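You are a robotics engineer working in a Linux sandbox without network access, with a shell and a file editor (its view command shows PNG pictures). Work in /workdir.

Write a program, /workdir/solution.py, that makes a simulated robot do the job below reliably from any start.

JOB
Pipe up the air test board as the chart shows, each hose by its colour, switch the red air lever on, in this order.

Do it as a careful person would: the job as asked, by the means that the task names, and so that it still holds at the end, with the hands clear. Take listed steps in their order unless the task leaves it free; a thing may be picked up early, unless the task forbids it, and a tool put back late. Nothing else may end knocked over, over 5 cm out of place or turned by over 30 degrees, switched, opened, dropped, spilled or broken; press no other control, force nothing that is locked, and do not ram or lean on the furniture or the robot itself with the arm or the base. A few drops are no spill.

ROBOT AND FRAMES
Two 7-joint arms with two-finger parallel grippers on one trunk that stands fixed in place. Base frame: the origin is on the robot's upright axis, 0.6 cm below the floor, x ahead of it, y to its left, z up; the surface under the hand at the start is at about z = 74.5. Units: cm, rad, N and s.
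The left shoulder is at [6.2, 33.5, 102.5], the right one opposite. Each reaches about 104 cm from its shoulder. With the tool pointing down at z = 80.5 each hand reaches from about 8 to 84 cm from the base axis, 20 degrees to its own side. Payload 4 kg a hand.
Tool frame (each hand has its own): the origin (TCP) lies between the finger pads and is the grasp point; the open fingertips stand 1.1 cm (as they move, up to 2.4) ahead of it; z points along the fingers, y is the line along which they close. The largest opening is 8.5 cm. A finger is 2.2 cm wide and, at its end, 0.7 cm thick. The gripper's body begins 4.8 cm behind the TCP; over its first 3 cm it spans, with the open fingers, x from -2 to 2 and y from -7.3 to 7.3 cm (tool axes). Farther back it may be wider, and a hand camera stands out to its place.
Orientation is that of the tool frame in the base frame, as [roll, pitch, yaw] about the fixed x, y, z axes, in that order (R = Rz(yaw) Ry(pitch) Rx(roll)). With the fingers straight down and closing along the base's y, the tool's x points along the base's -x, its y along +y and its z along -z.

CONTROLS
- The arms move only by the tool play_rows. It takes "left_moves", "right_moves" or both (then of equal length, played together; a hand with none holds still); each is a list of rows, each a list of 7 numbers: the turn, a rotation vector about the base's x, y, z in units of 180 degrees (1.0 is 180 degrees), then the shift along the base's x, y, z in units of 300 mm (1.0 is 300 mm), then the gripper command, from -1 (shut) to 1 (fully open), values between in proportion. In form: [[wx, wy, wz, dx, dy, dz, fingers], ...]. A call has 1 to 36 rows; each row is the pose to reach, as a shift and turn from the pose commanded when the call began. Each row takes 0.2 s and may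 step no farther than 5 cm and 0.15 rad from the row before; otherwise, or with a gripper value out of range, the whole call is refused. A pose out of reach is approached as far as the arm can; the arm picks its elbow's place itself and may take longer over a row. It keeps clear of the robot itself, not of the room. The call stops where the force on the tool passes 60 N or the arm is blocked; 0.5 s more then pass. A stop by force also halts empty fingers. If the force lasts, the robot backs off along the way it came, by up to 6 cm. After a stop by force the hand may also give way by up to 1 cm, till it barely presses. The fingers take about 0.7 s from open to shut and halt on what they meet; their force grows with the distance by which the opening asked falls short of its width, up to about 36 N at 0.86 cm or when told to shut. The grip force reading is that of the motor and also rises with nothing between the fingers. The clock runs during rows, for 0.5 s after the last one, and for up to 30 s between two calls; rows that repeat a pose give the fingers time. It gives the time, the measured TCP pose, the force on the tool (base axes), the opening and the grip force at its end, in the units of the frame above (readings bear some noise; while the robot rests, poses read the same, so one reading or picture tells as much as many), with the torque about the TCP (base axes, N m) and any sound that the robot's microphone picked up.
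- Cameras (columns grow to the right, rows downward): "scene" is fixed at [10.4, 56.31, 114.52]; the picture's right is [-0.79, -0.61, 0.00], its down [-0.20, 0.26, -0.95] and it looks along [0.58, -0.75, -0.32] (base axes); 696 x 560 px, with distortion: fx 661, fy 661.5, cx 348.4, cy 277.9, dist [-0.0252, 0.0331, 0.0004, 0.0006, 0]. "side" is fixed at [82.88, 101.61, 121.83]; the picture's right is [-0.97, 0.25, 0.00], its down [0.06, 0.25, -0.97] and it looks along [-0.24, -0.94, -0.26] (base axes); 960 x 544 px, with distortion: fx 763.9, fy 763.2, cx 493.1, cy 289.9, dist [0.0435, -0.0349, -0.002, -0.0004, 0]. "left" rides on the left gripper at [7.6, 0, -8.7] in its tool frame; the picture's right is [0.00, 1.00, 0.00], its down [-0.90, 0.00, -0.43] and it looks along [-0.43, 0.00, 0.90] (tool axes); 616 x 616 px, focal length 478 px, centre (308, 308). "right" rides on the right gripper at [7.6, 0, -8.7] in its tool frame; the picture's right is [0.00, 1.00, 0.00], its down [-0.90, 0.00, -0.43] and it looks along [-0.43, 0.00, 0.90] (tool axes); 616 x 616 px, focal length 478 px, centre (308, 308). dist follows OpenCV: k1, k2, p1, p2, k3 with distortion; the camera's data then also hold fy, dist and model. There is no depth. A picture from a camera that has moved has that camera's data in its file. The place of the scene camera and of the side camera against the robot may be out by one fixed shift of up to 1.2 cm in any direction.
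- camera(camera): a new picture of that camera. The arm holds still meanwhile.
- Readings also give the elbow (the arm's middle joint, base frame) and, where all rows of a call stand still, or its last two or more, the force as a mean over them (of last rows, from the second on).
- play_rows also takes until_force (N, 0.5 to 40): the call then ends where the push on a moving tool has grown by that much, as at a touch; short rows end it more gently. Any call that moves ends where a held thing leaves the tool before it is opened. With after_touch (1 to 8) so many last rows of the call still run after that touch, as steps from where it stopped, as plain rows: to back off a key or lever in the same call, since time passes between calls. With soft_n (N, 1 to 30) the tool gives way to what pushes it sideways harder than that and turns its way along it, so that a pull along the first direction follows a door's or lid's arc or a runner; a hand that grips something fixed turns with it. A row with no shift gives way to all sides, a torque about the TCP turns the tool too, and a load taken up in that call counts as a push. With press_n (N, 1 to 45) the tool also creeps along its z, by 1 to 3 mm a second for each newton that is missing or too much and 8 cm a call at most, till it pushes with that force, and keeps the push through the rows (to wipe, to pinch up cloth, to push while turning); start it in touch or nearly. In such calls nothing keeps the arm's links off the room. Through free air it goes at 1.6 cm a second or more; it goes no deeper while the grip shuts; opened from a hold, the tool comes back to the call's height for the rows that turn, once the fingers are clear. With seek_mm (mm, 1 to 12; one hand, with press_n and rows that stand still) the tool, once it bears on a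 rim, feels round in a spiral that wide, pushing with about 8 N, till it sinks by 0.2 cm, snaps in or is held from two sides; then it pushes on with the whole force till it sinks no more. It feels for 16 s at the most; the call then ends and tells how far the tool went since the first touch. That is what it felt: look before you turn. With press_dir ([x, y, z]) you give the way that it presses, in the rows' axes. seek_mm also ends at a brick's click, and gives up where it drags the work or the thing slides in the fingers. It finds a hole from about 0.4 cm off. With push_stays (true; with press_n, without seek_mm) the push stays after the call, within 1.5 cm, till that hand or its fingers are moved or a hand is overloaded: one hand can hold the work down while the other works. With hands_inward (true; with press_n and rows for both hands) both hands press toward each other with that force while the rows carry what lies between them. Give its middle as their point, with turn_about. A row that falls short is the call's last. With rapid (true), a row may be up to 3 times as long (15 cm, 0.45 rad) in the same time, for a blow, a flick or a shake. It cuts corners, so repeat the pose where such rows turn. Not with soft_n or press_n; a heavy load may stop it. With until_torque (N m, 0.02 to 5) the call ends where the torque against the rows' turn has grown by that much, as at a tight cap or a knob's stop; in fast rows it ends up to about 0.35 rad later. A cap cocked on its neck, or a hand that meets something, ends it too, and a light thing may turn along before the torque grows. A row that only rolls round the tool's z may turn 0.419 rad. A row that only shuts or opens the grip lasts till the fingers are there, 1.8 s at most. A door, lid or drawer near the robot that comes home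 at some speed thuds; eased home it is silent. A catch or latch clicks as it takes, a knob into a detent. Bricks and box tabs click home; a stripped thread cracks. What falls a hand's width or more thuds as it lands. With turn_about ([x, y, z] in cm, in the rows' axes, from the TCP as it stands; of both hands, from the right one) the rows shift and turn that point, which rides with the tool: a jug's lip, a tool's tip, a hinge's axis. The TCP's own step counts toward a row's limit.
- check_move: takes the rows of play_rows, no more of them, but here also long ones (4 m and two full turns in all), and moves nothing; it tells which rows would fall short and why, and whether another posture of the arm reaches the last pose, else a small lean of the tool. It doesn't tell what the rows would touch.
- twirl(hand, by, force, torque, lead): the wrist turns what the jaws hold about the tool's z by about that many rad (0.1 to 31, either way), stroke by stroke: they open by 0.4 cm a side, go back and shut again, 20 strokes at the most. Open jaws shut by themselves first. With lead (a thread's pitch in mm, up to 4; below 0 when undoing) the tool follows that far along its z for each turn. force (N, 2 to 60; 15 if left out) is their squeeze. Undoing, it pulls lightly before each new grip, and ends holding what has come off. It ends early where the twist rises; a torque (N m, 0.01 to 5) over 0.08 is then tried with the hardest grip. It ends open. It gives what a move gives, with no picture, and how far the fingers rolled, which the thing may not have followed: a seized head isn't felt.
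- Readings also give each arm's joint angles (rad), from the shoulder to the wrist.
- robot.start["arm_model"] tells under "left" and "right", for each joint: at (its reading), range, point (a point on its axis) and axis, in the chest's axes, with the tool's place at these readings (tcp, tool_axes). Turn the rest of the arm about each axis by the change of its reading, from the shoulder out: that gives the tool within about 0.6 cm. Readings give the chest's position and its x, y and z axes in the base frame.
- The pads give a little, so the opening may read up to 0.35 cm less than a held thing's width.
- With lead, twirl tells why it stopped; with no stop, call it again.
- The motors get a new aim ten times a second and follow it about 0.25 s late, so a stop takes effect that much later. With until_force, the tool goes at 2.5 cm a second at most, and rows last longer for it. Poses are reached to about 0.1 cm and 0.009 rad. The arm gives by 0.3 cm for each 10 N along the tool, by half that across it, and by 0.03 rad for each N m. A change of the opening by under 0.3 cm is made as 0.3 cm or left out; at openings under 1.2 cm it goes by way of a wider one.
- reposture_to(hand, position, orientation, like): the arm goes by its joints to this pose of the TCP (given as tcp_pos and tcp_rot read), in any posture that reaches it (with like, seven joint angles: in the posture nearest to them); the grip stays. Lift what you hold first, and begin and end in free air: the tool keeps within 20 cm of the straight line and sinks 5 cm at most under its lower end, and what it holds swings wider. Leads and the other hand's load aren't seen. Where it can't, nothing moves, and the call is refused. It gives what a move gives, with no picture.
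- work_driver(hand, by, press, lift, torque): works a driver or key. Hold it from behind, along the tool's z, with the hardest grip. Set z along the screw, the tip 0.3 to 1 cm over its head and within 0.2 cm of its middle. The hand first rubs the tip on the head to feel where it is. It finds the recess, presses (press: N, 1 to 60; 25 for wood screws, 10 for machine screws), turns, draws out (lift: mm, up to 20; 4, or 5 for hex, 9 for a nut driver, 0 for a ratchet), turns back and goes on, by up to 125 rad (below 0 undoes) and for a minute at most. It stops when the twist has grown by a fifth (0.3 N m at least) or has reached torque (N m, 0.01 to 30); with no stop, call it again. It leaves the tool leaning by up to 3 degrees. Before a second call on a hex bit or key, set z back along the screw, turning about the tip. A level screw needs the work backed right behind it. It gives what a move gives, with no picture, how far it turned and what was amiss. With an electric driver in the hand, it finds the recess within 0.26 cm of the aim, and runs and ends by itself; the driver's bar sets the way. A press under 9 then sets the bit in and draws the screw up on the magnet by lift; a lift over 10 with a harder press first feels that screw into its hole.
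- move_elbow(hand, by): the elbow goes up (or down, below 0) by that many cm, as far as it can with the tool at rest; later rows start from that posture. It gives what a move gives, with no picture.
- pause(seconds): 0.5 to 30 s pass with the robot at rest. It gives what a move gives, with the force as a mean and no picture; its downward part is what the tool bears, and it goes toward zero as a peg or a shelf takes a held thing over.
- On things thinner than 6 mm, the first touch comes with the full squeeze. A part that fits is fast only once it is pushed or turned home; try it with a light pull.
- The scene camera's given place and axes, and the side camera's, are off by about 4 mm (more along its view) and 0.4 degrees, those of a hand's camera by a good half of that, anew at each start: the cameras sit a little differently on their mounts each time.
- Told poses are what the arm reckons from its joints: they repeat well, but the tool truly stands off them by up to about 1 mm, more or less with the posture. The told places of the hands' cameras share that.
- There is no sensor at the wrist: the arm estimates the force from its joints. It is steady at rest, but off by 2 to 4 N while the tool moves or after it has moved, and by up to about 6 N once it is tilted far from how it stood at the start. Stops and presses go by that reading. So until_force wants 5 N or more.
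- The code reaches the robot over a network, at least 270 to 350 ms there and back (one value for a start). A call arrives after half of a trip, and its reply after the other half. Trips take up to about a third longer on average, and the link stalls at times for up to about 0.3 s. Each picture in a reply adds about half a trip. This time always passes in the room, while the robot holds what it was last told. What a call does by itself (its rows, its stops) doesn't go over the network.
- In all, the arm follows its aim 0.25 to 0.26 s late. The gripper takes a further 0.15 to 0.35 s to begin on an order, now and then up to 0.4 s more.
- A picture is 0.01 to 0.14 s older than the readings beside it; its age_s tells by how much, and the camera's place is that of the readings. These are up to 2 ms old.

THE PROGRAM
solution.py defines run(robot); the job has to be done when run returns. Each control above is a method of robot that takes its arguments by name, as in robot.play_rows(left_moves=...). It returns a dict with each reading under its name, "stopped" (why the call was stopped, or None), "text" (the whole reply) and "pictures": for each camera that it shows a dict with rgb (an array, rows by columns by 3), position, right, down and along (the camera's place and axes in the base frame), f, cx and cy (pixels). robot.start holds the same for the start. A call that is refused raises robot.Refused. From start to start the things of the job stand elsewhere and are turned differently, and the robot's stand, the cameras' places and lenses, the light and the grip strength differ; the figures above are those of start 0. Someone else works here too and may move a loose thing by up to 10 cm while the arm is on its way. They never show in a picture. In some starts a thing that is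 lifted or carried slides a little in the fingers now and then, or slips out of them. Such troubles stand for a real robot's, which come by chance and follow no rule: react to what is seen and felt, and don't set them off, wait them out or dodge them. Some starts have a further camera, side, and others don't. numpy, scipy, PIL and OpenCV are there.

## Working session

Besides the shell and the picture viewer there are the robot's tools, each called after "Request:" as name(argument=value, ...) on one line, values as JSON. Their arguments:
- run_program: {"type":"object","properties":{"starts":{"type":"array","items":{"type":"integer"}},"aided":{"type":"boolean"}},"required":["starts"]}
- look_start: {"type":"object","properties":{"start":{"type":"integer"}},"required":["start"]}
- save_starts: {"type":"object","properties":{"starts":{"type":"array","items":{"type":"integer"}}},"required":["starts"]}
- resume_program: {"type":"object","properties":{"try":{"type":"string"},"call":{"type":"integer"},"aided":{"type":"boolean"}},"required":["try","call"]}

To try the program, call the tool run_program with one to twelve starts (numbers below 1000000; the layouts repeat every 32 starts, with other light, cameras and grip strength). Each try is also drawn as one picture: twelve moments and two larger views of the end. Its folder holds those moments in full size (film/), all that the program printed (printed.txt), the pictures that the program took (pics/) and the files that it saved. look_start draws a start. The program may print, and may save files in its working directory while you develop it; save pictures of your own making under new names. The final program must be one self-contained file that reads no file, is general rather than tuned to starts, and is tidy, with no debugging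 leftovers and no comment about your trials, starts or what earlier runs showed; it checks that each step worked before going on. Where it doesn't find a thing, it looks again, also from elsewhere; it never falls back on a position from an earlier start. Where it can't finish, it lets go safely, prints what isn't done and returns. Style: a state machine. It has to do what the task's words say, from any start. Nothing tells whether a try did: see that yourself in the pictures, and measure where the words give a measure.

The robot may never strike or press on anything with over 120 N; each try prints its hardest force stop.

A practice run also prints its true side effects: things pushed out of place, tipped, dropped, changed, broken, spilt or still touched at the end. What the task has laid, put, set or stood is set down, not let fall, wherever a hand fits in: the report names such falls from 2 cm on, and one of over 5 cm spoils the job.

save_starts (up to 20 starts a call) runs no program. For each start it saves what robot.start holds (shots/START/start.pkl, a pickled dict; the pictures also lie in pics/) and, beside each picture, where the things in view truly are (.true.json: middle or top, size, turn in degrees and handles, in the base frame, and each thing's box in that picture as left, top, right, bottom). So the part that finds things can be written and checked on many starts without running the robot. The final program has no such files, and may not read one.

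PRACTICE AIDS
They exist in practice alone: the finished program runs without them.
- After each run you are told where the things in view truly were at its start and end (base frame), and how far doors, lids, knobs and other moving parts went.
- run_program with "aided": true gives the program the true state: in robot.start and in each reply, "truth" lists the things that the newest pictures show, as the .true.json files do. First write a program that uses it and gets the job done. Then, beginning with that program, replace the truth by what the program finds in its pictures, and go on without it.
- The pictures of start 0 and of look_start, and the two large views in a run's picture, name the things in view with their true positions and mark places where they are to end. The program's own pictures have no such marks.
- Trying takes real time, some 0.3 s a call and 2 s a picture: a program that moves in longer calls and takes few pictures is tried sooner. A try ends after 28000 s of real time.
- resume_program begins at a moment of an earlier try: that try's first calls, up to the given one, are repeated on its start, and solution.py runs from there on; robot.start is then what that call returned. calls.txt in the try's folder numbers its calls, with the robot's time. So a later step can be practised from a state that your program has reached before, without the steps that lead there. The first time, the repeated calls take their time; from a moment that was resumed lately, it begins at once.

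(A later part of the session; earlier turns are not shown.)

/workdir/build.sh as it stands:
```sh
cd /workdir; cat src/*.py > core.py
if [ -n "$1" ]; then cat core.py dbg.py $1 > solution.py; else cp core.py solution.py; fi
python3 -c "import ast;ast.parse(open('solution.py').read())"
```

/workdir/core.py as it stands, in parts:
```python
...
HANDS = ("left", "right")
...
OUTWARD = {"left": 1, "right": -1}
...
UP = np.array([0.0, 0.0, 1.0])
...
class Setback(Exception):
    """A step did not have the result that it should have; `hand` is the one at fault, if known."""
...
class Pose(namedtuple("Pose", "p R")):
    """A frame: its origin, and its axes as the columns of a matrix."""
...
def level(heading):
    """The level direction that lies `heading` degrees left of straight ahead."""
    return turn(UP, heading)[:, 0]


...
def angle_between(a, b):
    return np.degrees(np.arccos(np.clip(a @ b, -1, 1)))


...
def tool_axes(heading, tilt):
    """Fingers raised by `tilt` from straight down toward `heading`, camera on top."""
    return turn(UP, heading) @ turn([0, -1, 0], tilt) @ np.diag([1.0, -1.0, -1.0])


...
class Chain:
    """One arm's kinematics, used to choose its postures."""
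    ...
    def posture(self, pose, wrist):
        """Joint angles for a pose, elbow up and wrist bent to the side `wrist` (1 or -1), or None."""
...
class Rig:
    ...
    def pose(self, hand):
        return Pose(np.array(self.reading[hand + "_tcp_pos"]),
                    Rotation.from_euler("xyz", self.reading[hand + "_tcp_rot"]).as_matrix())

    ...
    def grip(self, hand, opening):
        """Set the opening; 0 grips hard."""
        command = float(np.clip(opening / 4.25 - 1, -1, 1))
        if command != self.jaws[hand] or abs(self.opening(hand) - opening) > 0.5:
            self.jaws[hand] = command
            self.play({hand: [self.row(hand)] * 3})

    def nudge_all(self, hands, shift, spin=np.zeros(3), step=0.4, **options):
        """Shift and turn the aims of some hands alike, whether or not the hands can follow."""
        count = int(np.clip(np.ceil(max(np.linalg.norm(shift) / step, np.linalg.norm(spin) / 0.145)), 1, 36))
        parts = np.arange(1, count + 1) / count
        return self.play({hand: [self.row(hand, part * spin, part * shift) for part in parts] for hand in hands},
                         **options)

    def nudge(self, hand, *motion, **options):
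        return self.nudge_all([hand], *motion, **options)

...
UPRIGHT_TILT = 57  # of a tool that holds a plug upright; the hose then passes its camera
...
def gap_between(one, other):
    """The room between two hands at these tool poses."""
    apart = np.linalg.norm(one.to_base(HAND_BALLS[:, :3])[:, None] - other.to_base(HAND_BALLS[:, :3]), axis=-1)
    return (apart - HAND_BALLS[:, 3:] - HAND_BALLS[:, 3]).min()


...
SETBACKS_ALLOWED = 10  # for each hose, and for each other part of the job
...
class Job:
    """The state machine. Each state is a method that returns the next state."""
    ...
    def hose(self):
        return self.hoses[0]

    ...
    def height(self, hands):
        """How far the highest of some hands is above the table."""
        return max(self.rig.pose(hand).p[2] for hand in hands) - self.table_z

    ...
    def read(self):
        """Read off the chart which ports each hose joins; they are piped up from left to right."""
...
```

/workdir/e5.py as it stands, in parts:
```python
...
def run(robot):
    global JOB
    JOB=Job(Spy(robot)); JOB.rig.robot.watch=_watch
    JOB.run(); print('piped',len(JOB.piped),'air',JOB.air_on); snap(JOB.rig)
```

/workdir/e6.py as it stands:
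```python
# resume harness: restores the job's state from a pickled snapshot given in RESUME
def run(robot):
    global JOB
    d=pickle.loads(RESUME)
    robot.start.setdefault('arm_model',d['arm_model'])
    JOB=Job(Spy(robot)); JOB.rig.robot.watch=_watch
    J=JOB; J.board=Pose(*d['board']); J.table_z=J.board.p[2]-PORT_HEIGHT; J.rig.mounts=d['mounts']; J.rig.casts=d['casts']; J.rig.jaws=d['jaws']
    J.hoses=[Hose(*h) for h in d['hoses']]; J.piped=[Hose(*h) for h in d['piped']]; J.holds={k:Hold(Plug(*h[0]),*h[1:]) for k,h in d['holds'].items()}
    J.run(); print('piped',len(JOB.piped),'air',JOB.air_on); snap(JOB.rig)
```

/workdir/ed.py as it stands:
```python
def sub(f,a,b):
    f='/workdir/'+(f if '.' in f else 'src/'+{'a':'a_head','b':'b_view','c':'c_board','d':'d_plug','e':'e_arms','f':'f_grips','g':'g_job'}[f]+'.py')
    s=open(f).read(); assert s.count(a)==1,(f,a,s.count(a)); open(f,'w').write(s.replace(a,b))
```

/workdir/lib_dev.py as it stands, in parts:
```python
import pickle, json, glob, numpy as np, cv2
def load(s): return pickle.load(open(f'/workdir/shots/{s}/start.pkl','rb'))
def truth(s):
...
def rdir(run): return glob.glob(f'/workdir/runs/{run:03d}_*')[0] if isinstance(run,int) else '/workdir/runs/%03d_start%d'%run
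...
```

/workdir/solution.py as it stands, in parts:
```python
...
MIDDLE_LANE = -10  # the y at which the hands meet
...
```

```bash
cd /workdir && cat src/f_grips.py src/b_view.py
```

```text
# ---------------------------------------------------------------- gripping plugs

UPRIGHT_TILT = 57  # of a tool that holds a plug upright; the hose then passes its camera
# Balls that enclose a hand with its camera and wrist: middle in the tool frame, and radius.
HAND_BALLS = np.array([(0, 0, 0.5, 2.5), (0, -4, -5, 3), (0, 4, -5, 3), (0, 0, -11, 5), (8, 0, -10, 3),
                       (4, 0, -16, 5), (0, 0, -22, 5), (0, 0, -31, 6.5)])

# A held plug in the tool frame, and how far left of the tool's heading its hose bends.
Hold = namedtuple("Hold", "plug bend upright")


def top_grasp(plug, tilt):
    """The tool pose that takes a lying plug from above."""
    axes = tool_axes(heading_of(-plug.axis), tilt)
    depth = 1.9 + 0.012 * abs(tilt)
    return Pose(plug.middle - 0.5 * plug.axis - depth * axes[:, 2], axes)


def side_grasp(plug, heading, back=0.0):
    """The tool pose that takes a hanging or standing plug from the side, or stands `back` from that."""
    ahead = square_to(level(heading), plug.axis)
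    axes = np.column_stack([ahead, np.cross(ahead, plug.axis), -plug.axis]) @ tool_axes(0, UPRIGHT_TILT)
    return Pose(plug.middle - 1.05 * plug.axis - 1.2 * axes[:, 2] - back * ahead, axes)


def in_tool(plug, pose):
    """A plug in the frame of a tool that has shut on it, which centres it between the pads."""
    return Plug(pose.to_local(plug.middle) * [1, 0, 1], unit(plug.axis @ pose.R * [1, 0, 1]))


def upright_pose(hold, middle, heading):
    """The tool pose that has a held plug at `middle`, tip down."""
    axes = tool_axes(heading, np.degrees(np.arctan2(-hold.plug.axis[0], hold.plug.axis[2])))
    return Pose(middle - axes @ hold.plug.middle, axes)


def gap_between(one, other):
    """The room between two hands at these tool poses."""
    apart = np.linalg.norm(one.to_base(HAND_BALLS[:, :3])[:, None] - other.to_base(HAND_BALLS[:, :3]), axis=-1)
    return (apart - HAND_BALLS[:, 3:] - HAND_BALLS[:, 3]).min()


def count_within(pose, points):
    """How many of some points lie within a hand, its fingertips apart."""
    apart = np.linalg.norm(pose.to_local(points)[:, None] - HAND_BALLS[1:, :3], axis=-1)
    return np.sum((apart < HAND_BALLS[1:, 3]).any(axis=1))


def lowest_point(pose):
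    return (pose.to_base(HAND_BALLS[:, :3])[:, 2] - HAND_BALLS[:, 3]).min()


def grips_hose(rig, hand):
    """Whether the fingers are shut on any part of a hose."""
    return rig.jaws[hand] == -1 and rig.opening(hand) > 0.15


def grips_plug(rig, hand):
    return rig.jaws[hand] == -1 and 1.27 < rig.opening(hand) < 1.65


def rock(rig, hand, pivot):
    """Rock the hand to all sides about a point; tells why that was stopped, if it was."""
    spins = [0.05 * level(heading) for heading in range(0, 361, 45)] + [np.zeros(3)]
    return rig.play({hand: [rig.row(hand, spin) for spin in spins]}, turn_about=(pivot - rig.pose(hand).p).tolist())


def push_plug(rig, hand, hold, port, home):
    """Push a held plug down till it goes no deeper; tells whether it is home, and whether it binds in the port.

    The arm yields under the push, so its aim is led on to keep the plug straight and
    free of side force, and is brought back afterwards. A plug that goes hard is rocked.
    """
    def snapped():
        return "snap" in str(rig.reading.get("heard"))

    start = aim = rig.pose(hand)
    rest, step, depth = rig.force(hand), 1.0, 0
    for _ in range(24):
        shift = 0.035 * (rig.force(hand) - rest) * [1, 1, 0] - step * UP
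        spin = 0.7 * rotation_between(rig.pose(hand).R, start.R)
        stopped = rig.nudge(hand, shift, spin, step=0.2)
        before, depth = depth, (port - rig.pose(hand).to_base(hold.plug.middle + TIP * hold.plug.axis))[2]
        push, at_bottom = (rig.force(hand) - rest)[2], home and depth < before + 0.06
        home = home or snapped()
        if push > 24 and not (stopped or at_bottom):
            stopped = rock(rig, hand, port)
            home = home or snapped()
        aim = rig.pose(hand) if stopped else Pose(aim.p + shift, Rotation.from_rotvec(spin).as_matrix() @ aim.R)
        if at_bottom or stopped or push > (52 if depth > 0.35 else 18) or depth > (2.2 if home else 1.85):
            break
        step = 0.4
    rig.nudge(hand, rig.pose(hand).p - 0.1 * UP - aim.p, rotation_between(aim.R, rig.pose(hand).R))
    return home, depth > 0.8 and (stopped or push > 35)


def push_home(rig, hand, hold, port):
    """Push a held plug into the port under it; tells whether it snapped home.

    Where it binds, the fingers may have come down on something: they take it higher up and push again.
    """
    home, binds = push_plug(rig, hand, hold, port, False)
    if binds:
        rig.grip(hand, 2.1)
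        rig.nudge(hand, 0.5 * UP)
        rig.grip(hand, 0)
        home, _ = push_plug(rig, hand, hold, port + 0.5 * UP, home)
    return home


# ---------------------------------------------------------------- the lever

FINGER_EDGE = np.array([1.1, -0.72, 0.9])  # where shut fingers bear on the lever, in the tool frame


def lever_side(board, angle):
    """Where the lever is pushed at that angle: near its end, and right at it once the fingers lie flat on it."""
    return board.to_base(LEVER_PIVOT + turn(UP, angle) @ [4.35 + 0.7 * ramp(angle, 45, 70), -0.55, 2.0])


def behind_lever(board, lean):
    """The tool pose from which the lever is pushed; the hand leans to the left, and by `lean` toward the robot."""
    axes = board.R @ turn([0, -1, 0], lean) @ tool_axes(90, -20)
    return Pose(lever_side(board, -9) - axes @ FINGER_EDGE, axes)


def push_lever(rig, hand, board):
    """Lead the fingers along the lever's arc, step by step as the arm yields, to its stop; then ease off."""
    start, rest, pivot = rig.pose(hand), rig.force(hand), board.to_base(LEVER_PIVOT)
    angle = -9
    for _ in range(40):
        pose = rig.pose(hand)
        shift = lever_side(board, angle + (7 if angle < 75 else 4)) - pose.to_base(FINGER_EDGE)
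        stopped = rig.nudge(hand, shift, 0.7 * rotation_between(pose.R, start.R), step=0.25)
        before, angle = angle, (heading_of(rig.pose(hand).to_base(FINGER_EDGE) - pivot)
                                - heading_of(lever_side(board, 0) - pivot))
        at_stop = angle > 78 and (stopped or angle < before + 0.3)
        if at_stop or angle > 100 or np.linalg.norm(rig.force(hand) - rest) > 50:
            break
    rig.nudge(hand, 3 * board.R[:, 0])


# ---------------------------------------------------------------- pictures

CAMERA_PLACE = np.array([7.6, 0.0, -8.7])
CAMERA_SIGHT = np.array([-0.433, 0.0, 0.901])
LOOK_DOWN = 25.7  # the tool's tilt at which its camera looks straight down


def viewpoint(target, distance, heading, tilt):
    """The tool pose from which the hand's camera has `target` in mid picture."""
    axes = tool_axes(heading, tilt)
    return Pose(np.asarray(target, float) - axes @ (CAMERA_PLACE + distance * CAMERA_SIGHT), axes)


def fingertip_reach(opening):
    """How far the fingertips stand ahead of the TCP; they swing on an arc."""
    return np.sqrt(5.7 ** 2 - (opening / 2 - 0.6) ** 2) - 3.3


def gripper_parts(opening):
    """Corner points, in the tool frame, of convex parts that enclose a gripper."""
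    gap, end = opening / 2, fingertip_reach(opening)
    parts = [grid((-2, 2), (-4, 4), (-4.8, -6.5))]
    for side in (-1, 1):
        parts.append(np.vstack([grid((-1.2, 1.2), (side * gap, side * (gap + 0.9)), (end,)),
                                grid((-1.2, 1.2), (side * gap, side * (gap + 1.5)), (end - 1.2, end - 3.8))]))
        parts.append(np.vstack([grid((-2, 2), (side * gap, side * (gap + 3.1)), (end - 3.7,)),
                                grid((-2, 2), (side * 0.5, side * 7.3), (-6.0,))]))
    return parts


def ramp(value, start, end):
    return np.clip((value - start) / (end - start), 0, 1)


def sample(image, pixels, outside=0.0):
    """Values of a one-channel image at (column, row) places."""
    return ndimage.map_coordinates(image, [pixels[..., 1], pixels[..., 0]], order=1, cval=outside)


def peaks(image, least, apart):
    """Row and column of the local maxima above `least`, the highest first."""
    places = np.argwhere((image >= ndimage.maximum_filter(image, apart)) & (image > least))
    kept = []
    for place in places[np.argsort(-image[tuple(places.T)])][:400]:
        if not kept or np.abs(np.array(kept) - place).max(axis=1).min() > apart / 2:
            kept.append(place)
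    return kept


class View:
    """A hand camera's picture, with its geometry and its colours."""

    def __init__(self, picture, hand, grippers, mount, cast=None):
        self.hand = hand
        self.rgb = picture["rgb"].astype(np.float32) + 4
        self.focal = picture["f"]
        self.centre = np.array([picture["cx"], picture["cy"]]) - 0.5
        self.told = Pose(np.array(picture["position"]),
                         np.array([picture["right"], picture["down"], picture["along"]]).T)
        self.remount(mount)
        self.clear = 1 - self.cover([pose.to_base(part) for pose, opening in grippers
                                     for part in gripper_parts(opening)], 4)
        smooth = cv2.GaussianBlur(self.rgb, (0, 0), 1.0)
        tint = np.log(smooth[..., ::2] / smooth[..., 1:2])
        self.cast = self.colour_cast(tint) if cast is None else cast
        self.red, self.blue = np.moveaxis(tint - self.cast, -1, 0)
        grey = (np.hypot(self.red, self.blue) < 0.12) & (self.clear > 0)
        self.light = smooth[..., 1] / np.percentile(smooth[..., 1][grey] if grey.any() else smooth, 60)

    def colour_cast(self, tint):
        """The tint that grey things have in this picture."""
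        tints, cast = tint[self.clear > 0][::7], np.zeros(2, np.float32)
        for spread in (0.3, 0.12):
            near = np.linalg.norm(tints - cast, axis=1) < spread
            cast = np.median(tints[near], axis=0) if near.any() else cast
        return cast

    def remount(self, mount):
        """Correct the told camera pose by a shift and a turn in its own axes."""
        self.eye = Pose(self.told.to_base(mount[:3]), self.told.R @ Rotation.from_rotvec(mount[3:]).as_matrix())

    def carry_along(self, then, now):
        """Make the view fit a thing that has since been moved from one pose to another."""
        self.eye = Pose(now.to_base(then.to_local(self.eye.p)), now.R @ then.R.T @ self.eye.R)

    def depth(self, points):
        return np.maximum((points - self.eye.p) @ self.eye.R[:, 2], 0.5)

    def project(self, points):
        return self.eye.to_local(points)[..., :2] * self.focal / self.depth(points)[..., None] + self.centre

    def at(self, image, points, outside=0.0):
        """Values of one of this view's images where the given points show."""
        return sample(image, self.project(points), outside)

    def cover(self, solids, margin):
        """The mask of what convex solids, given by their corners, hide."""
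        mask = np.zeros(self.rgb.shape[:2], np.uint8)
        for corners in solids:
            if self.depth(corners).max() > 1:
                cv2.fillConvexPoly(mask, cv2.convexHull(self.project(corners).astype(np.int32)), 1)
        return cv2.dilate(mask, np.ones((2 * margin + 1,) * 2, np.uint8)).astype(np.float32)

    def colour(self, name):
        """From 0 to 1, how much each pixel looks like a hose of that colour."""
        red, blue = self.red, self.blue
        if name == "blue":
            like = ramp(blue - red, 0.25, 0.65) * ramp(blue, 0.05, 0.2)
        elif name == "green":
            like = ramp(-red - blue, 0.3, 0.8) * ramp(-red, 0.1, 0.25) * ramp(-blue, 0.03, 0.15)
        elif name == "red":
            like = ramp(red, 0.3, 0.6) * ramp(red + blue, 0.1, 0.3)
        elif name == "yellow":
            like = ramp(-blue - red, 0.2, 0.45) * ramp(red, -0.02, 0.08)
        else:
            surroundings = cv2.morphologyEx(self.light, cv2.MORPH_CLOSE, np.ones((65, 65), np.uint8))
            dark = ramp(-self.light / np.minimum(surroundings, 1.1), -0.64, -0.46)
            like = dark * ramp(-np.hypot(red, blue), -0.36, -0.22)
        return (like * self.clear).astype(np.float32)


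class Sheet:
    """A rectangle in the x-y plane of a frame, onto which pictures are laid out."""

    def __init__(self, frame, x_range, y_range, step):
        xs, ys = np.arange(*x_range, step), np.arange(*y_range, step)
        self.step = step
        self.points = frame.to_base(grid(xs, ys, (0,))).reshape(len(xs), len(ys), 3)

    def annulus(self, inner, outer):
        """A filter that averages between two radii."""
        span = np.arange(-int(outer / self.step) - 1, int(outer / self.step) + 2)
        radius = np.hypot(*np.meshgrid(span, span)) * self.step
        weight = ramp(np.minimum(radius - inner, outer - radius), -self.step / 2, self.step / 2)
        return (weight / weight.sum()).astype(np.float32)

    def mean_between(self, image, inner, outer):
        return cv2.filter2D(image, -1, self.annulus(inner, outer))


def level_sheet(middle, half_width, step):
    span = (-half_width, half_width + step / 2)
    return Sheet(Pose(np.asarray(middle, float), np.eye(3)), span, span, step)
```

```bash
cd /workdir && cat src/c_board.py src/d_plug.py; cat dbg.py e5.py
```

```text
# ---------------------------------------------------------------- the board

BOARD_LAYOUT = np.array([complex(x, y) for x, y in PORTS.values()])
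CHART_LAYOUT = np.array([complex(1.04 * x, 0.875 * y) for x, y in PORTS.values()])
DISC_RADIUS = 1.35  # of a port as the chart draws it


def port_place(board, name):
    return board.to_base([*PORTS[name], 0])


def ring_response(view, sheet):
    """How much each place of a level sheet looks like the middle of a port's blue ring."""
    blue = view.at(np.clip(np.minimum(view.blue, view.blue - view.red), 0, 0.6) * view.clear, sheet.points)
    inner, outer = RING_RADII
    return sheet.mean_between(blue, inner, outer) - sheet.mean_between(blue, outer + 0.05, outer + 0.35)


def match_ports(places, layout, slack):
    """Lay the ports' layout over (x, y) places; gives its shift, and its turn and scale, as complex numbers."""
    seen = np.array([complex(*place[:2]) for place in places])
    best, match = 6.5, None
    for a, b in permutations(seen, 2):
        for c, d in ((layout[0], layout[4]), (layout[8], layout[9]), (layout[5], layout[7])):
            gain = (b - a) / (d - c)
            if abs(abs(gain) - 1) < slack:
                misses = np.abs((a + gain * (layout - c))[:, None] - seen).min(axis=1)
                score = ramp(-misses, -12 * slack, -3 * slack).sum()
                if score > best:
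                    best, match = score, (a - gain * c, gain)
    return match


def spot_board(view, around):
    """The board's rough frame from the pattern of its rings, or None."""
    sheet = level_sheet(around, 32, 0.12)
    rings = peaks(ring_response(view, sheet), 0.06, 19)[:24]
    match = match_ports([sheet.points[tuple(ring)] for ring in rings], BOARD_LAYOUT, 0.08)
    if match is None:
        return None
    origin, gain = match
    sight = np.array([origin.real, origin.imag, around[2]]) - view.eye.p
    return Pose(view.eye.p + sight / abs(gain), turn(UP, np.degrees(np.angle(gain))))


def find_ring(view, near, reach):
    """The middle of a ring that shows whole within `reach` of a place, or None."""
    sheet = level_sheet(near, reach + 1.3, 0.05)
    response = ring_response(view, sheet)
    response[np.linalg.norm(sheet.points - near, axis=-1) > reach] = 0
    if response.max() < 0.08:
        return None
    weight = np.maximum(response - 0.85 * response.max(), 0)
    middle = np.tensordot(weight, sheet.points, 2) / weight.sum(dtype=float)
    circle = np.array([level(heading) for heading in range(0, 360, 15)])
    blue = view.at(view.blue, middle + np.mean(RING_RADII) * circle)
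    whole = blue.min() > 0.35 * np.median(blue) and view.at(view.clear, middle + 1.2 * circle).min() > 0.5
    return middle if whole else None


def survey_board(views, board):
    """Fit the board's frame and both cameras' mounts to the rings seen in `views`."""
    def unpack(x):
        return Pose(board.p + x[:3], turn(UP, x[3]) @ board.R), {"left": x[4:10], "right": x[10:16]}

    def errors(x):
        frame, mounts = unpack(x)
        misses = []
        for view, (places, pixels) in zip(views, sightings):
            view.remount(mounts[view.hand])
            misses.append((view.project(frame.to_base(places)) - pixels).ravel())
        return np.concatenate(misses + [x[4:] / np.tile([0.2, 0.2, 0.3, 0.004, 0.004, 0.004], 2)])

    x = np.zeros(16)
    for reach in (1.8, 0.5):
        sightings = []
        for view in views:
            rings = {name: find_ring(view, port_place(unpack(x)[0], name), reach) for name in PORTS}
            names = [name for name in PORTS if rings[name] is not None]
            if len(names) < 3:
                raise Setback("too few of the board's ports show")
            sightings.append(([[*PORTS[name], 0] for name in names],
                              view.project(np.array([rings[name] for name in names]))))
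        x = least_squares(errors, x, loss="soft_l1", x_scale="jac").x
        misfit = np.median(np.abs(errors(x)))
    if misfit > 1.5:
        raise Setback("the views of the board disagree")
    return unpack(x)


def chart_frame(board):
    """The chart's frame: x up its face, y to the left."""
    return Pose(board.to_base(CHART_FOOT), board.R @ turn([0, -1, 0], CHART_SLOPE))


def fixtures(board):
    """Corner points of the blocks on the board and of the place where the chart stands."""
    return [board.to_base(grid(*block)) for block in BLOCKS] + [
        chart_frame(board).to_base(grid((0, 30), (-38, 38), (0,)))]


def find_discs(view, sheet):
    """The places, in cm on a sheet, of light discs that are ringed by something darker."""
    light = view.at(np.log(np.maximum(view.light, 0.3)), sheet.points)
    paper = cv2.morphologyEx(light, cv2.MORPH_CLOSE, np.ones((6, 6), np.uint8))
    ring = sheet.annulus(DISC_RADIUS, DISC_RADIUS + 0.35)
    ring[len(ring) // 2:] = ring[:, len(ring) // 2:] = 0
    lightest_quarter = np.max([cv2.filter2D(light, -1, np.rot90(ring, k) / ring.sum()) for k in range(4)], axis=0)
    response = sheet.mean_between(paper, 0, DISC_RADIUS - 0.2) - lightest_quarter
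    return np.array(peaks(response, 0.08, 21)[:30]) * sheet.step


def read_chart(view, board):
    """The two ports that each colour's line joins in the chart's plan of the board, or None."""
    sheet = Sheet(chart_frame(board), (-2, 26), (-32, 40), 0.1)
    discs = find_discs(view, sheet)
    match = match_ports(discs, CHART_LAYOUT, 0.15)
    if match is None:
        return None
    origin, gain = match
    inks = [view.at(view.colour(colour), sheet.points) for colour in COLOURS]
    spokes = np.array([[level(heading)[:2] * abs(gain) * (DISC_RADIUS + beyond) for beyond in (0.15, 0.3, 0.45)]
                       for heading in range(0, 360, 5)])
    lines = []
    for place in origin + gain * CHART_LAYOUT:
        misses = np.abs(discs @ [1, 1j] - place)
        if misses.min() > 1.5:
            return None
        around = (discs[np.argmin(misses)] + spokes)[..., ::-1] / sheet.step
        lines.append(np.repeat([sample(ink, around).mean(axis=1).max() for ink in inks], 2))
    ports, ends = linear_sum_assignment(lines, maximize=True)
    if np.array(lines)[ports, ends].min() < 0.3:
        return None
    return {colour: [name for name, end in zip(PORTS, ends) if COLOURS[end // 2] == colour] for colour in COLOURS}


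def lever_angle(view, board):
    """How far the red lever is turned from off (0) toward on (90), or None where it does not show."""
    angles = np.arange(-20, 111)
    top = grid(np.arange(1.0, 5.0, 0.25), np.arange(-0.6, 0.61, 0.2), (1.7,))
    red = view.colour("red")
    fits = np.array([view.at(red, board.to_base(LEVER_PIVOT + top @ turn(UP, angle).T)).mean() for angle in angles])
    return np.average(angles, weights=np.maximum(fits - 0.7 * fits.max(), 0)) if fits.max() > 0.6 else None


# ---------------------------------------------------------------- plugs

SWAY = (0.5, 0.5, 0.1)  # how far a hanging plug moves between pictures


def plug_frame(plug, toward):
    """A frame in the plug's middle, with z along its axis and x on the side of `toward`."""
    x = square_to(toward, plug.axis)
    return Pose(plug.middle, np.column_stack([x, np.cross(plug.axis, x), plug.axis]))


def plug_outline(view, frame):
    """Points on the outline of a plug's body, in its frame, and the outline's normals in the picture."""
    circle = np.array([level(heading) for heading in range(0, 360, 15)])
    body = np.vstack([radius * circle + along * UP for along, radius in
                      ((SHOULDER, PLUG_RADIUS), (HEEL, PLUG_RADIUS), (NECK, NECK_RADIUS))])
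    pixels = view.project(frame.to_base(body))
    hull = cv2.convexHull(pixels.astype(np.float32), returnPoints=False).ravel()
    points, normals = [], []
    for a, b in zip(hull, np.roll(hull, -1)):
        normal = unit((pixels[b] - pixels[a])[::-1] * [1, -1])
        normal *= np.sign(normal @ (pixels[a] - pixels.mean(axis=0)))
        count = max(1, round(np.linalg.norm(body[b] - body[a]) / 0.18))
        points += [body[a] + (body[b] - body[a]) * (i + 0.5) / count for i in range(count)]
        normals += [normal] * count
    return np.array(points), np.array(normals)


def find_edges(view, like, pixels, normals, reach):
    """Where the colour `like` ends along each normal, and whether it clearly does."""
    steps = np.arange(-reach - 4, reach + 4.01, 0.5)
    lines = pixels[:, None] + steps[:, None] * normals[:, None]
    fall = ndimage.correlate1d(sample(like, lines), np.r_[np.ones(8), 0, -np.ones(8)] / 8, mode="nearest")
    rough = np.argmax(fall * (1 - 0.4 * (steps / (reach + 4)) ** 2), axis=1)
    slope = sum(ndimage.gaussian_filter1d(sample(view.rgb[..., k], lines), 1.6, order=1) ** 2 for k in range(3))
    slope = (slope * (np.abs(steps - steps[rough, None]) <= 2.5)) ** 2 + 1e-9
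    edges = pixels + (slope @ steps / slope.sum(axis=1))[:, None] * normals
    clear = sample(view.clear, edges + 3 * normals) > 0.9
    return edges, clear & (fall[np.arange(len(rough)), rough] > 0.45)


def fit_plug(views, colour, guess, slack=(3.0, 3.0, 3.0), lean=40.0):
    """Fit a plug's outline to pictures; also gives the share of the outline that is borne out.

    `slack` (along the base's axes) and `lean` tell how far off the guess may be.
    """
    def placed(x):
        return Pose(start.p + x[:3], start.R @ Rotation.from_rotvec([x[3], x[4], 0]).as_matrix())

    def misses(x):
        return [np.sum((view.project(placed(x).to_base(points)) - edges) * normals, axis=1)
                for view, (points, normals, edges) in zip(views, matches)]

    def errors(x):
        return np.r_[np.arcsinh(np.concatenate(misses(x))), 2 * x[:3] / slack, 2 * x[3:] / np.radians(lean)]

    start = plug_frame(guess, views[0].eye.p - guess.middle)
    likes = [view.colour(colour) for view in views]
    x = np.zeros(5)
    for reach in (0.6, 0.4, 0.25, 0.15, 0.12):
        matches, counts = [], []
        for view, like in zip(views, likes):
            points, normals = plug_outline(view, placed(x))
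            edges, found = find_edges(view, like, view.project(placed(x).to_base(points)), normals,
                                      reach * view.focal / view.depth(guess.middle))
            matches.append((points[found], normals[found], edges[found]))
            counts.append(len(points))
        x = least_squares(errors, x, max_nfev=15).x
    shares = [np.sum(np.abs(miss) < 0.8 + 0.07 * view.focal / view.depth(guess.middle)) / count
              for view, miss, count in zip(views, misses(x), counts)]
    return Plug(placed(x).p, placed(x).R[:, 2]), min(shares)


def thickness(like):
    """For each pixel of a colour, its distance from that colour's border; highlights are filled in."""
    mask = cv2.morphologyEx((like > 0.5).astype(np.uint8), cv2.MORPH_CLOSE, np.ones((3, 3), np.uint8))
    return cv2.distanceTransform(mask, cv2.DIST_L2, 5)


def find_free_plug(views, colour, expected, reach, lean, held):
    """The plug that several views show within `reach` and `lean` of an expected one, or None.

    It is sought where the colour is thick and stands alone in every view. Anything close
    to the place `held`, where the other hand has the hose, is passed over.
    """
    def girth(points):
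        radii = [view.at(image, points) * view.depth(points) / view.focal for view, image in zip(views, images)]
        return np.minimum(np.mean(np.minimum(radii, PLUG_RADIUS), axis=0), 1.5 * np.min(radii, axis=0))

    likes = [view.colour(colour) for view in views]
    images = [thickness(like) for like in likes]
    span = np.arange(-reach, reach, 0.3)
    places = (expected.middle + grid(span, span, span)).reshape(3 * (len(span),) + (3,))
    crowding = np.mean([view.at(ndimage.uniform_filter(like, int(6 * view.focal / view.depth(expected.middle))), places)
                        for view, like in zip(views, likes)], axis=0)
    merit = (girth(places) - 0.8 * crowding) * (np.linalg.norm(places - held, axis=-1) > 5.5)
    frame = plug_frame(expected, views[0].eye.p - expected.middle)
    swings = grid(np.arange(-lean, lean + 1, 10), np.arange(-lean, lean + 1, 10), (0,))
    axes = Rotation.from_rotvec(np.radians(swings[np.linalg.norm(swings, axis=1) <= lean])).apply(UP) @ frame.R.T
    best, found = 0.58, None
    for peak in peaks(merit, 0.26, 9)[:6]:
        middles = places[tuple(peak)] + np.arange(-0.4, 1.5, 0.3)[:, None, None] * axes
        score = (sum(girth(middles + along * axes) for along in (-1.5, -1.0, -0.5, 0.0, 0.4))
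                 + 2 * np.minimum(girth(middles - 3.0 * axes), 0.2) - 2 * girth(middles + 1.8 * axes))
        shift, swing = np.unravel_index(np.argmax(score), score.shape)
        plug, _ = fit_plug(views, colour, Plug(middles[shift, swing], axes[swing]))
        shares = [fit_plug([view], colour, plug, slack=SWAY, lean=3)[1] for view in views]
        clear = [view for view, share in zip(views, shares) if share > 0.55]
        if len(clear) > 1 and np.mean(shares) > best and angle_between(plug.axis, expected.axis) < lean:
            best, found = np.mean(shares), fit_plug(clear, colour, plug)[0]
    return found


def hose_points(views, colour, around):
    """The points around a place that have a colour in every view."""
    span = np.arange(-13, 13, 0.4)
    points = around + grid(span, span, span)
    return points[np.min([view.at(view.colour(colour), points) for view in views], axis=0) > 0.5]


def match_shape(view, like, around, radii, parts, shifts):
    """Lay a level shape, made of weighted parts, over the places where a colour is about so thick.

    Gives the score, the place and the direction of each match.
    """
    sheet = level_sheet(around, 0.8 * view.depth(around), 0.1)
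    radius = cv2.GaussianBlur(thickness(view.at(like, sheet.points)), (0, 0), 0.5) * sheet.step
    turns = Rotation.from_euler("z", np.arange(0, 360, 8), degrees=True).as_matrix()
    shifts = grid(shifts, (0,), (0,))
    for peak in [peak for peak in peaks(radius, radii[0], 15) if radius[tuple(peak)] < radii[1]][:25]:
        place = sheet.points[tuple(peak)]
        score = sum(weight * view.at(like, place + np.einsum("tij,spj->tspi", turns, shifts[:, None] + part)).mean(-1)
                    for part, weight in parts)
        way, shift = np.unravel_index(np.argmax(score), score.shape)
        yield score[way, shift], Plug(place + turns[way] @ shifts[shift], turns[way][:, 0])


def find_lying_plugs(view, colour, around, hidden=0):
    """The plugs of a colour that lie at the height of `around`, each after the merit of its match (2 at best)."""
    body = grid(np.arange(-1.6, 0.61, 0.2), (-0.5, -0.25, 0, 0.25, 0.5), (0,))
    hose = grid((-2.5, -2.8, -3.1), (-0.1, 0.1), (0,))
    flanks = np.vstack([grid(np.arange(-1.6, 0.7, 0.3), (-1.0, 1.0), (0,)), grid((-2.5, -2.9), (-0.7, 0.7), (0,))])
    ahead = grid((1.15, 1.5, 2.0, 2.6), (-0.55, 0, 0.55), (0,))
    parts = ((body, 0.7), (hose, 0.3), (flanks, -0.5), (ahead, -0.5))
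    like = view.colour(colour) * (1 - hidden)
    for score, guess in match_shape(view, like, around, (0.48, 1.6), parts, np.arange(-0.3, 1.4, 0.2)):
        if score > 0.6:
            plug, share = fit_plug([view], colour, guess, slack=(1, 1, 0.05), lean=8)
            if share + score > 1.5:
                yield share + score, Plug(plug.middle, square_to(plug.axis, UP))


def find_hose_stretches(view, colour, around, hidden=0):
    """Straight stretches of a lying hose, each after the merit of its match (1 at best)."""
    along = np.arange(-2, 2.1, 0.25)
    parts = ((grid(along, (-0.1, 0.1), (0,)), 1), (grid(along, (-0.7, 0.7), (0,)), -2))
    matches = match_shape(view, view.colour(colour) * (1 - hidden), around, (0.22, 0.5), parts, (0,))
    return [(score, stretch) for score, stretch in matches if score > 0.7]


def clutter_beside(view, things, plug):
    """From 0 to 1, how much of a mask lies where the fingers would come down beside a lying plug."""
    places = grid((-0.3,), (-2.3, -1.9, -1.5, -1.1, 1.1, 1.5, 1.9, 2.3), np.arange(-1.8, 0.9, 0.3))
    return view.at(things, plug_frame(plug, UP).to_base(places)).mean()


def hose_side(view, colour, plug):
    """1 if a lying hose, followed away from this plug, comes back on the left; -1 if on the right."""
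    like, frame = view.colour(colour), plug_frame(plug, UP)
    left, right = (view.at(like, frame.to_base(grid((0,), side * np.arange(1.2, 9, 0.2), np.arange(-5, 3, 0.2)))).sum()
                   for side in (1, -1))
    return 1 if left > right else -1


def is_unseated(views, colour, port):
    """Whether some views show a port bare, or most show its plug standing proud."""
    seated, body = Plug(port + SHOULDER * UP, -UP), port + grid((0,), (0,), np.arange(0, 3, 0.25))
    bare = [view.at(view.colour(colour), body).mean() < 0.6 and find_ring(view, port, 0.3) is not None
            for view in views]
    fits = [fit_plug([view], colour, seated, slack=(0.1, 0.1, 1), lean=2) for view in views]
    proud = [share > 0.5 and plug.middle[2] > seated.middle[2] + 0.4 for plug, share in fits]
    return sum(bare) >= 2 or sum(proud) >= 4



# ---- debug harness
import pickle, time
_log=open('log.txt','w')
def log(*a): print(*a,file=_log,flush=True)
np.set_printoptions(precision=2,suppress=True,linewidth=200)
class Spy:
    def __init__(s,r): s.r=r; s.start=r.start; s.Refused=r.Refused; s.n=0; s.truth=r.start.get('truth'); s.watch=lambda r:None
    def __getattr__(s,k):
        f=getattr(s.r,k)
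        def g(**kw):
            s.n+=1
            try: r=f(**kw)
            except s.r.Refused as e:
                log('  #%d REFUSED'%s.n,k,e,kw if k!='play_rows' else ''); raise
            s.truth=r.get('truth',s.truth)
            if k=='camera': s.pic=r['pictures'][kw['camera']]
            elif 't' in r:
                for h in HANDS:
                    if h+'_moves' in kw or kw.get('hand')==h:
                        extra={a:b for a,b in r.items() if not a.startswith(('left_','right_','chest','left joints','right joints')) and a not in('t','text','truth','pictures') and b}
                        log('  #%d %s t%.0f %s'%(s.n,k[:4],r['t'],h[0]),r[h+'_tcp_pos'],'F',r[h+'_contact_force'],'op',r[h+'_opening'],'q',np.array(r[h+'_joint angles']),extra or '')
            s.watch(r)
            return r
        return g
_look=Rig.look; _cnt=[0]
def look(self,hand):
    v=_look(self,hand); p=dict(self.robot.pic); p['rgb']=cv2.imencode('.png',p['rgb'])[1]
    pickle.dump(dict(pic=p,hand=hand,grippers=[(tuple(self.pose(h)),self.opening(h)) for h in HANDS],mount=self.mounts[hand],cast=v.cast,truth=self.robot.truth,call=self.robot.n),open('v%03d.pkl'%_cnt[0],'wb'))
    log('  #%d view %d %s'%(self.robot.n,_cnt[0],hand)); _cnt[0]+=1
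    return v
Rig.look=look
def snap(rig,c='scene'):
    rig.robot.camera(camera=c); p=rig.robot.pic; p['poses']={h:tuple(rig.pose(h)) for h in HANDS}
    cv2.imwrite('snap%03d.jpg'%rig.robot.n,p['rgb'][...,::-1])
def tplugs(rig,c): return [(np.array(t['centre']),t.get('yaw'),t.get('tilt')) for t in (rig.robot.truth or []) if t['name']==c+' hose plug']
def _wrap(name):
    f=getattr(Job,name)
    def g(self):
        log('== %s %s (next call %d)'%(name,self.hoses[0].colour if self.hoses else '',self.rig.robot.n+1))
        pickle.dump(dict(board=self.board and tuple(self.board),mounts=self.rig.mounts,casts=self.rig.casts,jaws=self.rig.jaws,state=name,hoses=self.hoses and [tuple(h) for h in self.hoses],piped=[tuple(h) for h in self.piped],holds={k:(tuple(h.plug),)+tuple(h[1:]) for k,h in self.holds.items()}),open('s%03d.pkl'%self.rig.robot.n,'wb'))
        if self.board: pickle.dump((tuple(self.board),self.rig.mounts),open('state.pkl','wb'))
        try: return f(self)
        except Setback as e:
            log('!! SETBACK',e); print('#%d'%self.rig.robot.n,self.hoses[0].colour if self.hoses else '',end=' '); snap(self.rig)
            self.nsb=getattr(self,'nsb',0)+1
            if self.nsb>=MAXSB: print(e,'STOP'); return None
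            raise
    g.__name__=name; setattr(Job,name,g)
for _n in 'survey read find pick hold_out line_up take let_go carry plug_in withdraw switch_on regain finish inspect unplug lay_down'.split():
    if hasattr(Job,_n): _wrap(_n)
def _logged(name,fmt):
    f=globals()[name]
    def g(*a,**k):
        r=f(*a,**k); log("     "+name,*fmt(a,r)); return r
    globals()[name]=g
def _err(p,c):
    t=tplugs(JOB.rig,c)
    return (p.middle-min(t,key=lambda t:np.linalg.norm(t[0]-p.middle))[0]) if t and p is not None else None
def _tl(r):
    P=JOB.rig.pose(list(JOB.holds)[0]); return r and '%s %s'%(P.to_local(r.middle).round(1),r.axis@P.R)
_logged('find_free_plug',lambda a,r:('in tool',_tl(r),'bend',list(JOB.holds.values())[0].bend,'err',_err(r,a[1]),'exp err',_err(a[2],a[1])))
_logged('fit_plug',lambda a,r:(len(a[0]),r[0].middle,r[0].axis,round(float(r[1]),2),'err',_err(r[0],a[1])))
_logged('lever_angle',lambda a,r:('lever',r))
def _watch(r):
    if JOB.hoses and 'left_tcp_pos' in r:
        for h,hold in JOB.holds.items():
            P=Pose(np.array(r[h+'_tcp_pos']),Rotation.from_euler('xyz',r[h+'_tcp_rot']).as_matrix()); t=tplugs(JOB.rig,JOB.hose.colour)
            if t:
                t=min(t,key=lambda t:np.linalg.norm(t[0]-P.to_base(hold.plug.middle))); d=P.to_local(t[0])-hold.plug.middle
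                tl=angle_between(P.R@hold.plug.axis,-UP)
                if np.linalg.norm(d-_last.get(h,9))>.15: log('     HELD',h,d,'tilt true %s est %.0f'%(t[2],tl)); _last[h]=d
    for h in HANDS:
        if h not in JOB.holds: _last.pop(h,None)
_last={}
MAXSB=12
def run(robot):
    global JOB
    JOB=Job(Spy(robot)); JOB.rig.robot.watch=_watch
    JOB.run(); print('piped',len(JOB.piped),'air',JOB.air_on); snap(JOB.rig)
```

```bash
cd /workdir && cat > p30.py <<'EOF'
from ed import sub
sub('g','''                state = self.regain if self.setbacks < SETBACKS_ALLOWED + 4 else self.finish
''','''                if self.setbacks < SETBACKS_ALLOWED + 4:
                    state = self.regain
                else:
                    state = self.set_down if self.holds else self.finish
''')
sub('g','''        """Lay the hose that one hand holds on the table, in front of the board and to that hand's side."""''',
'''        """Trail the hose that one hand holds onto the table, in front of the board and to that hand's side."""''')
sub('g','''        rig.nudge(hand, -3 * UP, until_force=12)
        self.holds.clear()
        rig.grip(hand, 4)
        rig.nudge(hand, 26 * UP, step=2)
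        return self.decide
''','''        return self.set_down

    def set_down(self):
        """Lower what the hands hold till it lies, let go of it and rise."""
        rig, hands, self.holds = self.rig, list(self.holds), {}
        rig.nudge_all(hands, (3 - self.height(hands)) * UP, until_force=12)
        for hand in hands:
            rig.grip(hand, 4)
        rig.nudge_all(hands, 26 * UP, step=2)
        return self.decide
''')
sub('g','''            if gap_between(rig.pose("left"), rig.pose("right")) < 15:
                rig.nudge(hand, 8 * level(90 * OUTWARD[hand]), step=2)
''','''            _, across, along = rig.pose(hand).R.T
            crowded = gap_between(rig.pose("left"), rig.pose("right")) < 15
            steeper = np.radians(max(angle_between(along, -UP) - UPRIGHT_TILT, 0))
            rig.nudge(hand, 8 * crowded * level(90 * OUTWARD[hand]), -steeper * across, step=2)
''')
EOF
python3 p30.py; sh build.sh; cat > t20.py <<'EOF'
from core import *
import pickle
st=pickle.load(open('shots/29/start.pkl','rb'))
for h in HANDS:
    c=Chain(st,h); print(c.low,c.high)
    y=-42 if h=='right' else 22
    for tilt in (85,70,57,45,30):
        for x in (40,48):
            q=c.posture(Pose(np.array([x,y,105.]),tool_axes(-90*OUTWARD[h],tilt)),-1)
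            print(h,tilt,x,None if q is None else q.round(2))
R=tool_axes(90,85); R2=Rotation.from_rotvec(-np.radians(28)*R[:,1]).as_matrix()@R; print(np.abs(R2-tool_axes(90,57)).max())
EOF
python3 t20.py; ls runs | tail -3; cat lg.sh; grep -n "stopped" $(python3 -c "
from lib_dev import *; print(rdir(('019',29)) if True else '')" 2>/dev/null)/log.txt | head
```

```text
[-3.05433 -2.19911 -3.05433  0.03491 -3.05433 -2.04204 -3.05433] [3.05433 2.19911 3.05433 2.53073 3.05433 2.04204 3.05433]
left 85 40 [-0.51  0.65  0.02  2.03  2.09 -1.73 -0.39]
left 85 48 [-0.42  0.74  0.04  1.79  1.98 -1.77 -0.54]
left 70 40 [-0.46  0.46  0.05  2.    2.16 -1.6  -0.57]
left 70 48 [-0.36  0.58  0.07  1.76  2.08 -1.63 -0.7 ]
left 57 40 [-0.37  0.32  0.05  1.96  2.25 -1.49 -0.76]
left 57 48 [-0.29  0.47  0.08  1.72  2.2  -1.51 -0.86]
left 45 40 [-0.27  0.22  0.05  1.91  2.38 -1.39 -0.96]
left 45 48 [-0.19  0.38  0.09  1.68  2.35 -1.42 -1.03]
left 30 40 [-0.09  0.13  0.05  1.85  2.59 -1.29 -1.24]
left 30 48 [-0.03  0.3   0.11  1.62  2.57 -1.34 -1.27]
[-3.05433 -2.19911 -3.05433  0.03491 -3.05433 -2.04204 -3.05433] [3.05433 2.19911 3.05433 2.53073 3.05433 2.04204 3.05433]
right 85 40 [-1.02  0.85 -0.26  1.56  2.4  -1.93 -0.64]
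right 85 48 [-0.91  0.95 -0.3   1.33  2.31 -1.93 -0.8 ]
right 70 40 [-0.86  0.68 -0.03  1.56  2.42 -1.9  -0.6 ]
right 70 48 [-0.77  0.79 -0.06  1.33  2.33 -1.92 -0.76]
right 57 40 [-0.75  0.55  0.07  1.57  2.48 -1.82 -0.63]
right 57 48 [-0.65  0.67  0.08  1.34  2.38 -1.85 -0.77]
right 45 40 [-0.67  0.43  0.1   1.59  2.56 -1.71 -0.7 ]
right 45 48 [-0.56  0.57  0.12  1.36  2.48 -1.75 -0.82]
right 30 40 [-0.54  0.3   0.11  1.63  2.7  -1.56 -0.84]
right 30 48 [-0.44  0.45  0.14  1.4   2.65 -1.6  -0.94]
3.3306690738754696e-16
019_start4
019_start50
019_start51
# lg.sh run start from to
awk -v a=$3 -v b=$4 '/^  #[0-9]+/{n=substr($1,2)+0} n>=a && n<=b' /workdir/runs/$(printf %03d $1)_start$2/log.txt | sed -E 's/array\(//g; s/\),//g; s/ +/ /g; s/\[ /[/g; s/, / /g; s/([0-9]\.[0-9]{2})[0-9]+/\1/g; s/reposture_to it found no way there; nothing moved//' | cut -c1-${5:-190}grep: /log.txt: No such file or directory
```

```bash
cd /workdir && cat > p31.py <<'EOF'
from ed import sub
sub('g','''            _, across, along = rig.pose(hand).R.T
            crowded = gap_between(rig.pose("left"), rig.pose("right")) < 15
            steeper = np.radians(max(angle_between(along, -UP) - UPRIGHT_TILT, 0))
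            rig.nudge(hand, 8 * crowded * level(90 * OUTWARD[hand]), -steeper * across, step=2)
''','''            if gap_between(rig.pose("left"), rig.pose("right")) < 15:
                rig.nudge(hand, 8 * level(90 * OUTWARD[hand]), step=2)
''')
sub('g','''        """Bring hands level before the board: near the middle if they hold a hose, else out to their side."""
        x, y, _ = np.mean([self.rig.pose(hand).p for hand in hands], axis=0)
        lane = MIDDLE_LANE + np.mean([OUTWARD[hand] * (8 if hand in self.holds else 44) for hand in hands])
        nearest = 30 if hands[0] in self.holds else 48
        shift = np.array([np.clip(x, nearest, 48) - x, np.clip(y, lane - 12, lane + 12) - y, 0])
        self.rig.nudge_all(hands, shift, step=2)
''','''        """Bring hands that hold a hose level before the board; an empty one goes aside and points more steeply."""
        x, y, _ = np.mean([self.rig.pose(hand).p for hand in hands], axis=0)
        _, across, along = self.rig.pose(hands[0]).R.T
        aside, nearest, flattest = (8, 30, 180) if hands[0] in self.holds else (44, 48, 35)
        lane = MIDDLE_LANE + aside * np.mean([OUTWARD[hand] for hand in hands])
        shift = np.array([np.clip(x, nearest, 48) - x, np.clip(y, lane - 12, lane + 12) - y, 0])
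        self.rig.nudge_all(hands, shift, np.radians(min(flattest - angle_between(along, -UP), 0)) * across, step=2)
''')
EOF
python3 p31.py; sh build.sh; awk 'length>120' solution.py; grep -n "stopped\|SETBACK" runs/019_start29/log.txt | cut -c1-250; cat runs/019_start29/printed.txt; ls runs/019_start29 | grep -v pkl
```

```text
363:!! SETBACK the right hand has lost its hold
371:  #245 play t557 r [47.38, -39.78, 104.74] F [-1.1, 0.4, 1.5] op 2.8 q [-0.87  0.89 -0.23  1.44  2.28 -1.89 -0.57] {'stopped': 'stopped in row 12 (right hand): the force on the tool passed its limit at 60 N (the readings are from after the stop);
#237 green take: the right hand has lost its hold
All hoses are piped up and the air is on.
piped 5 air True
calls.txt
film
film.png
log.txt
pics
printed.txt
snap238.jpg
snap564.jpg
solution.py
```

```bash
cd /workdir && python3 - <<'EOF'
import pickle
k={s:pickle.load(open(f'shots/{s}/start.pkl','rb'))['left_tcp_pos'] for s in (0,3,6)}
src=open('e5.py').read().replace("    JOB.run();",f"""    global SETBACKS_ALLOWED,push_home,find_free_plug
    key=list(robot.start['left_tcp_pos'])
    def bad(self): raise Setback('test')
    if key=={list(k[0])}:
        SETBACKS_ALLOWED=2; ph=push_home
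        push_home=lambda *a: False if JOB.hose.colour=='blue' else ph(*a)
    if key=={list(k[3])}:
        SETBACKS_ALLOWED=1; c=Job.carry
        def carry(self):
            c(self); Job.let_go=bad; raise Setback('test')
        Job.carry=carry
    if key=={list(k[6])}:
        SETBACKS_ALLOWED=5; find_free_plug=lambda *a: None
    JOB.run();""")
open('e6.py','w').write(src); print(k)
EOF
sh build.sh e6.py
```

```text
{0: [45.12, 9.04, 107.71], 3: [41.12, 20.54, 114.53], 6: [44.86, 9.75, 110.26]}
```

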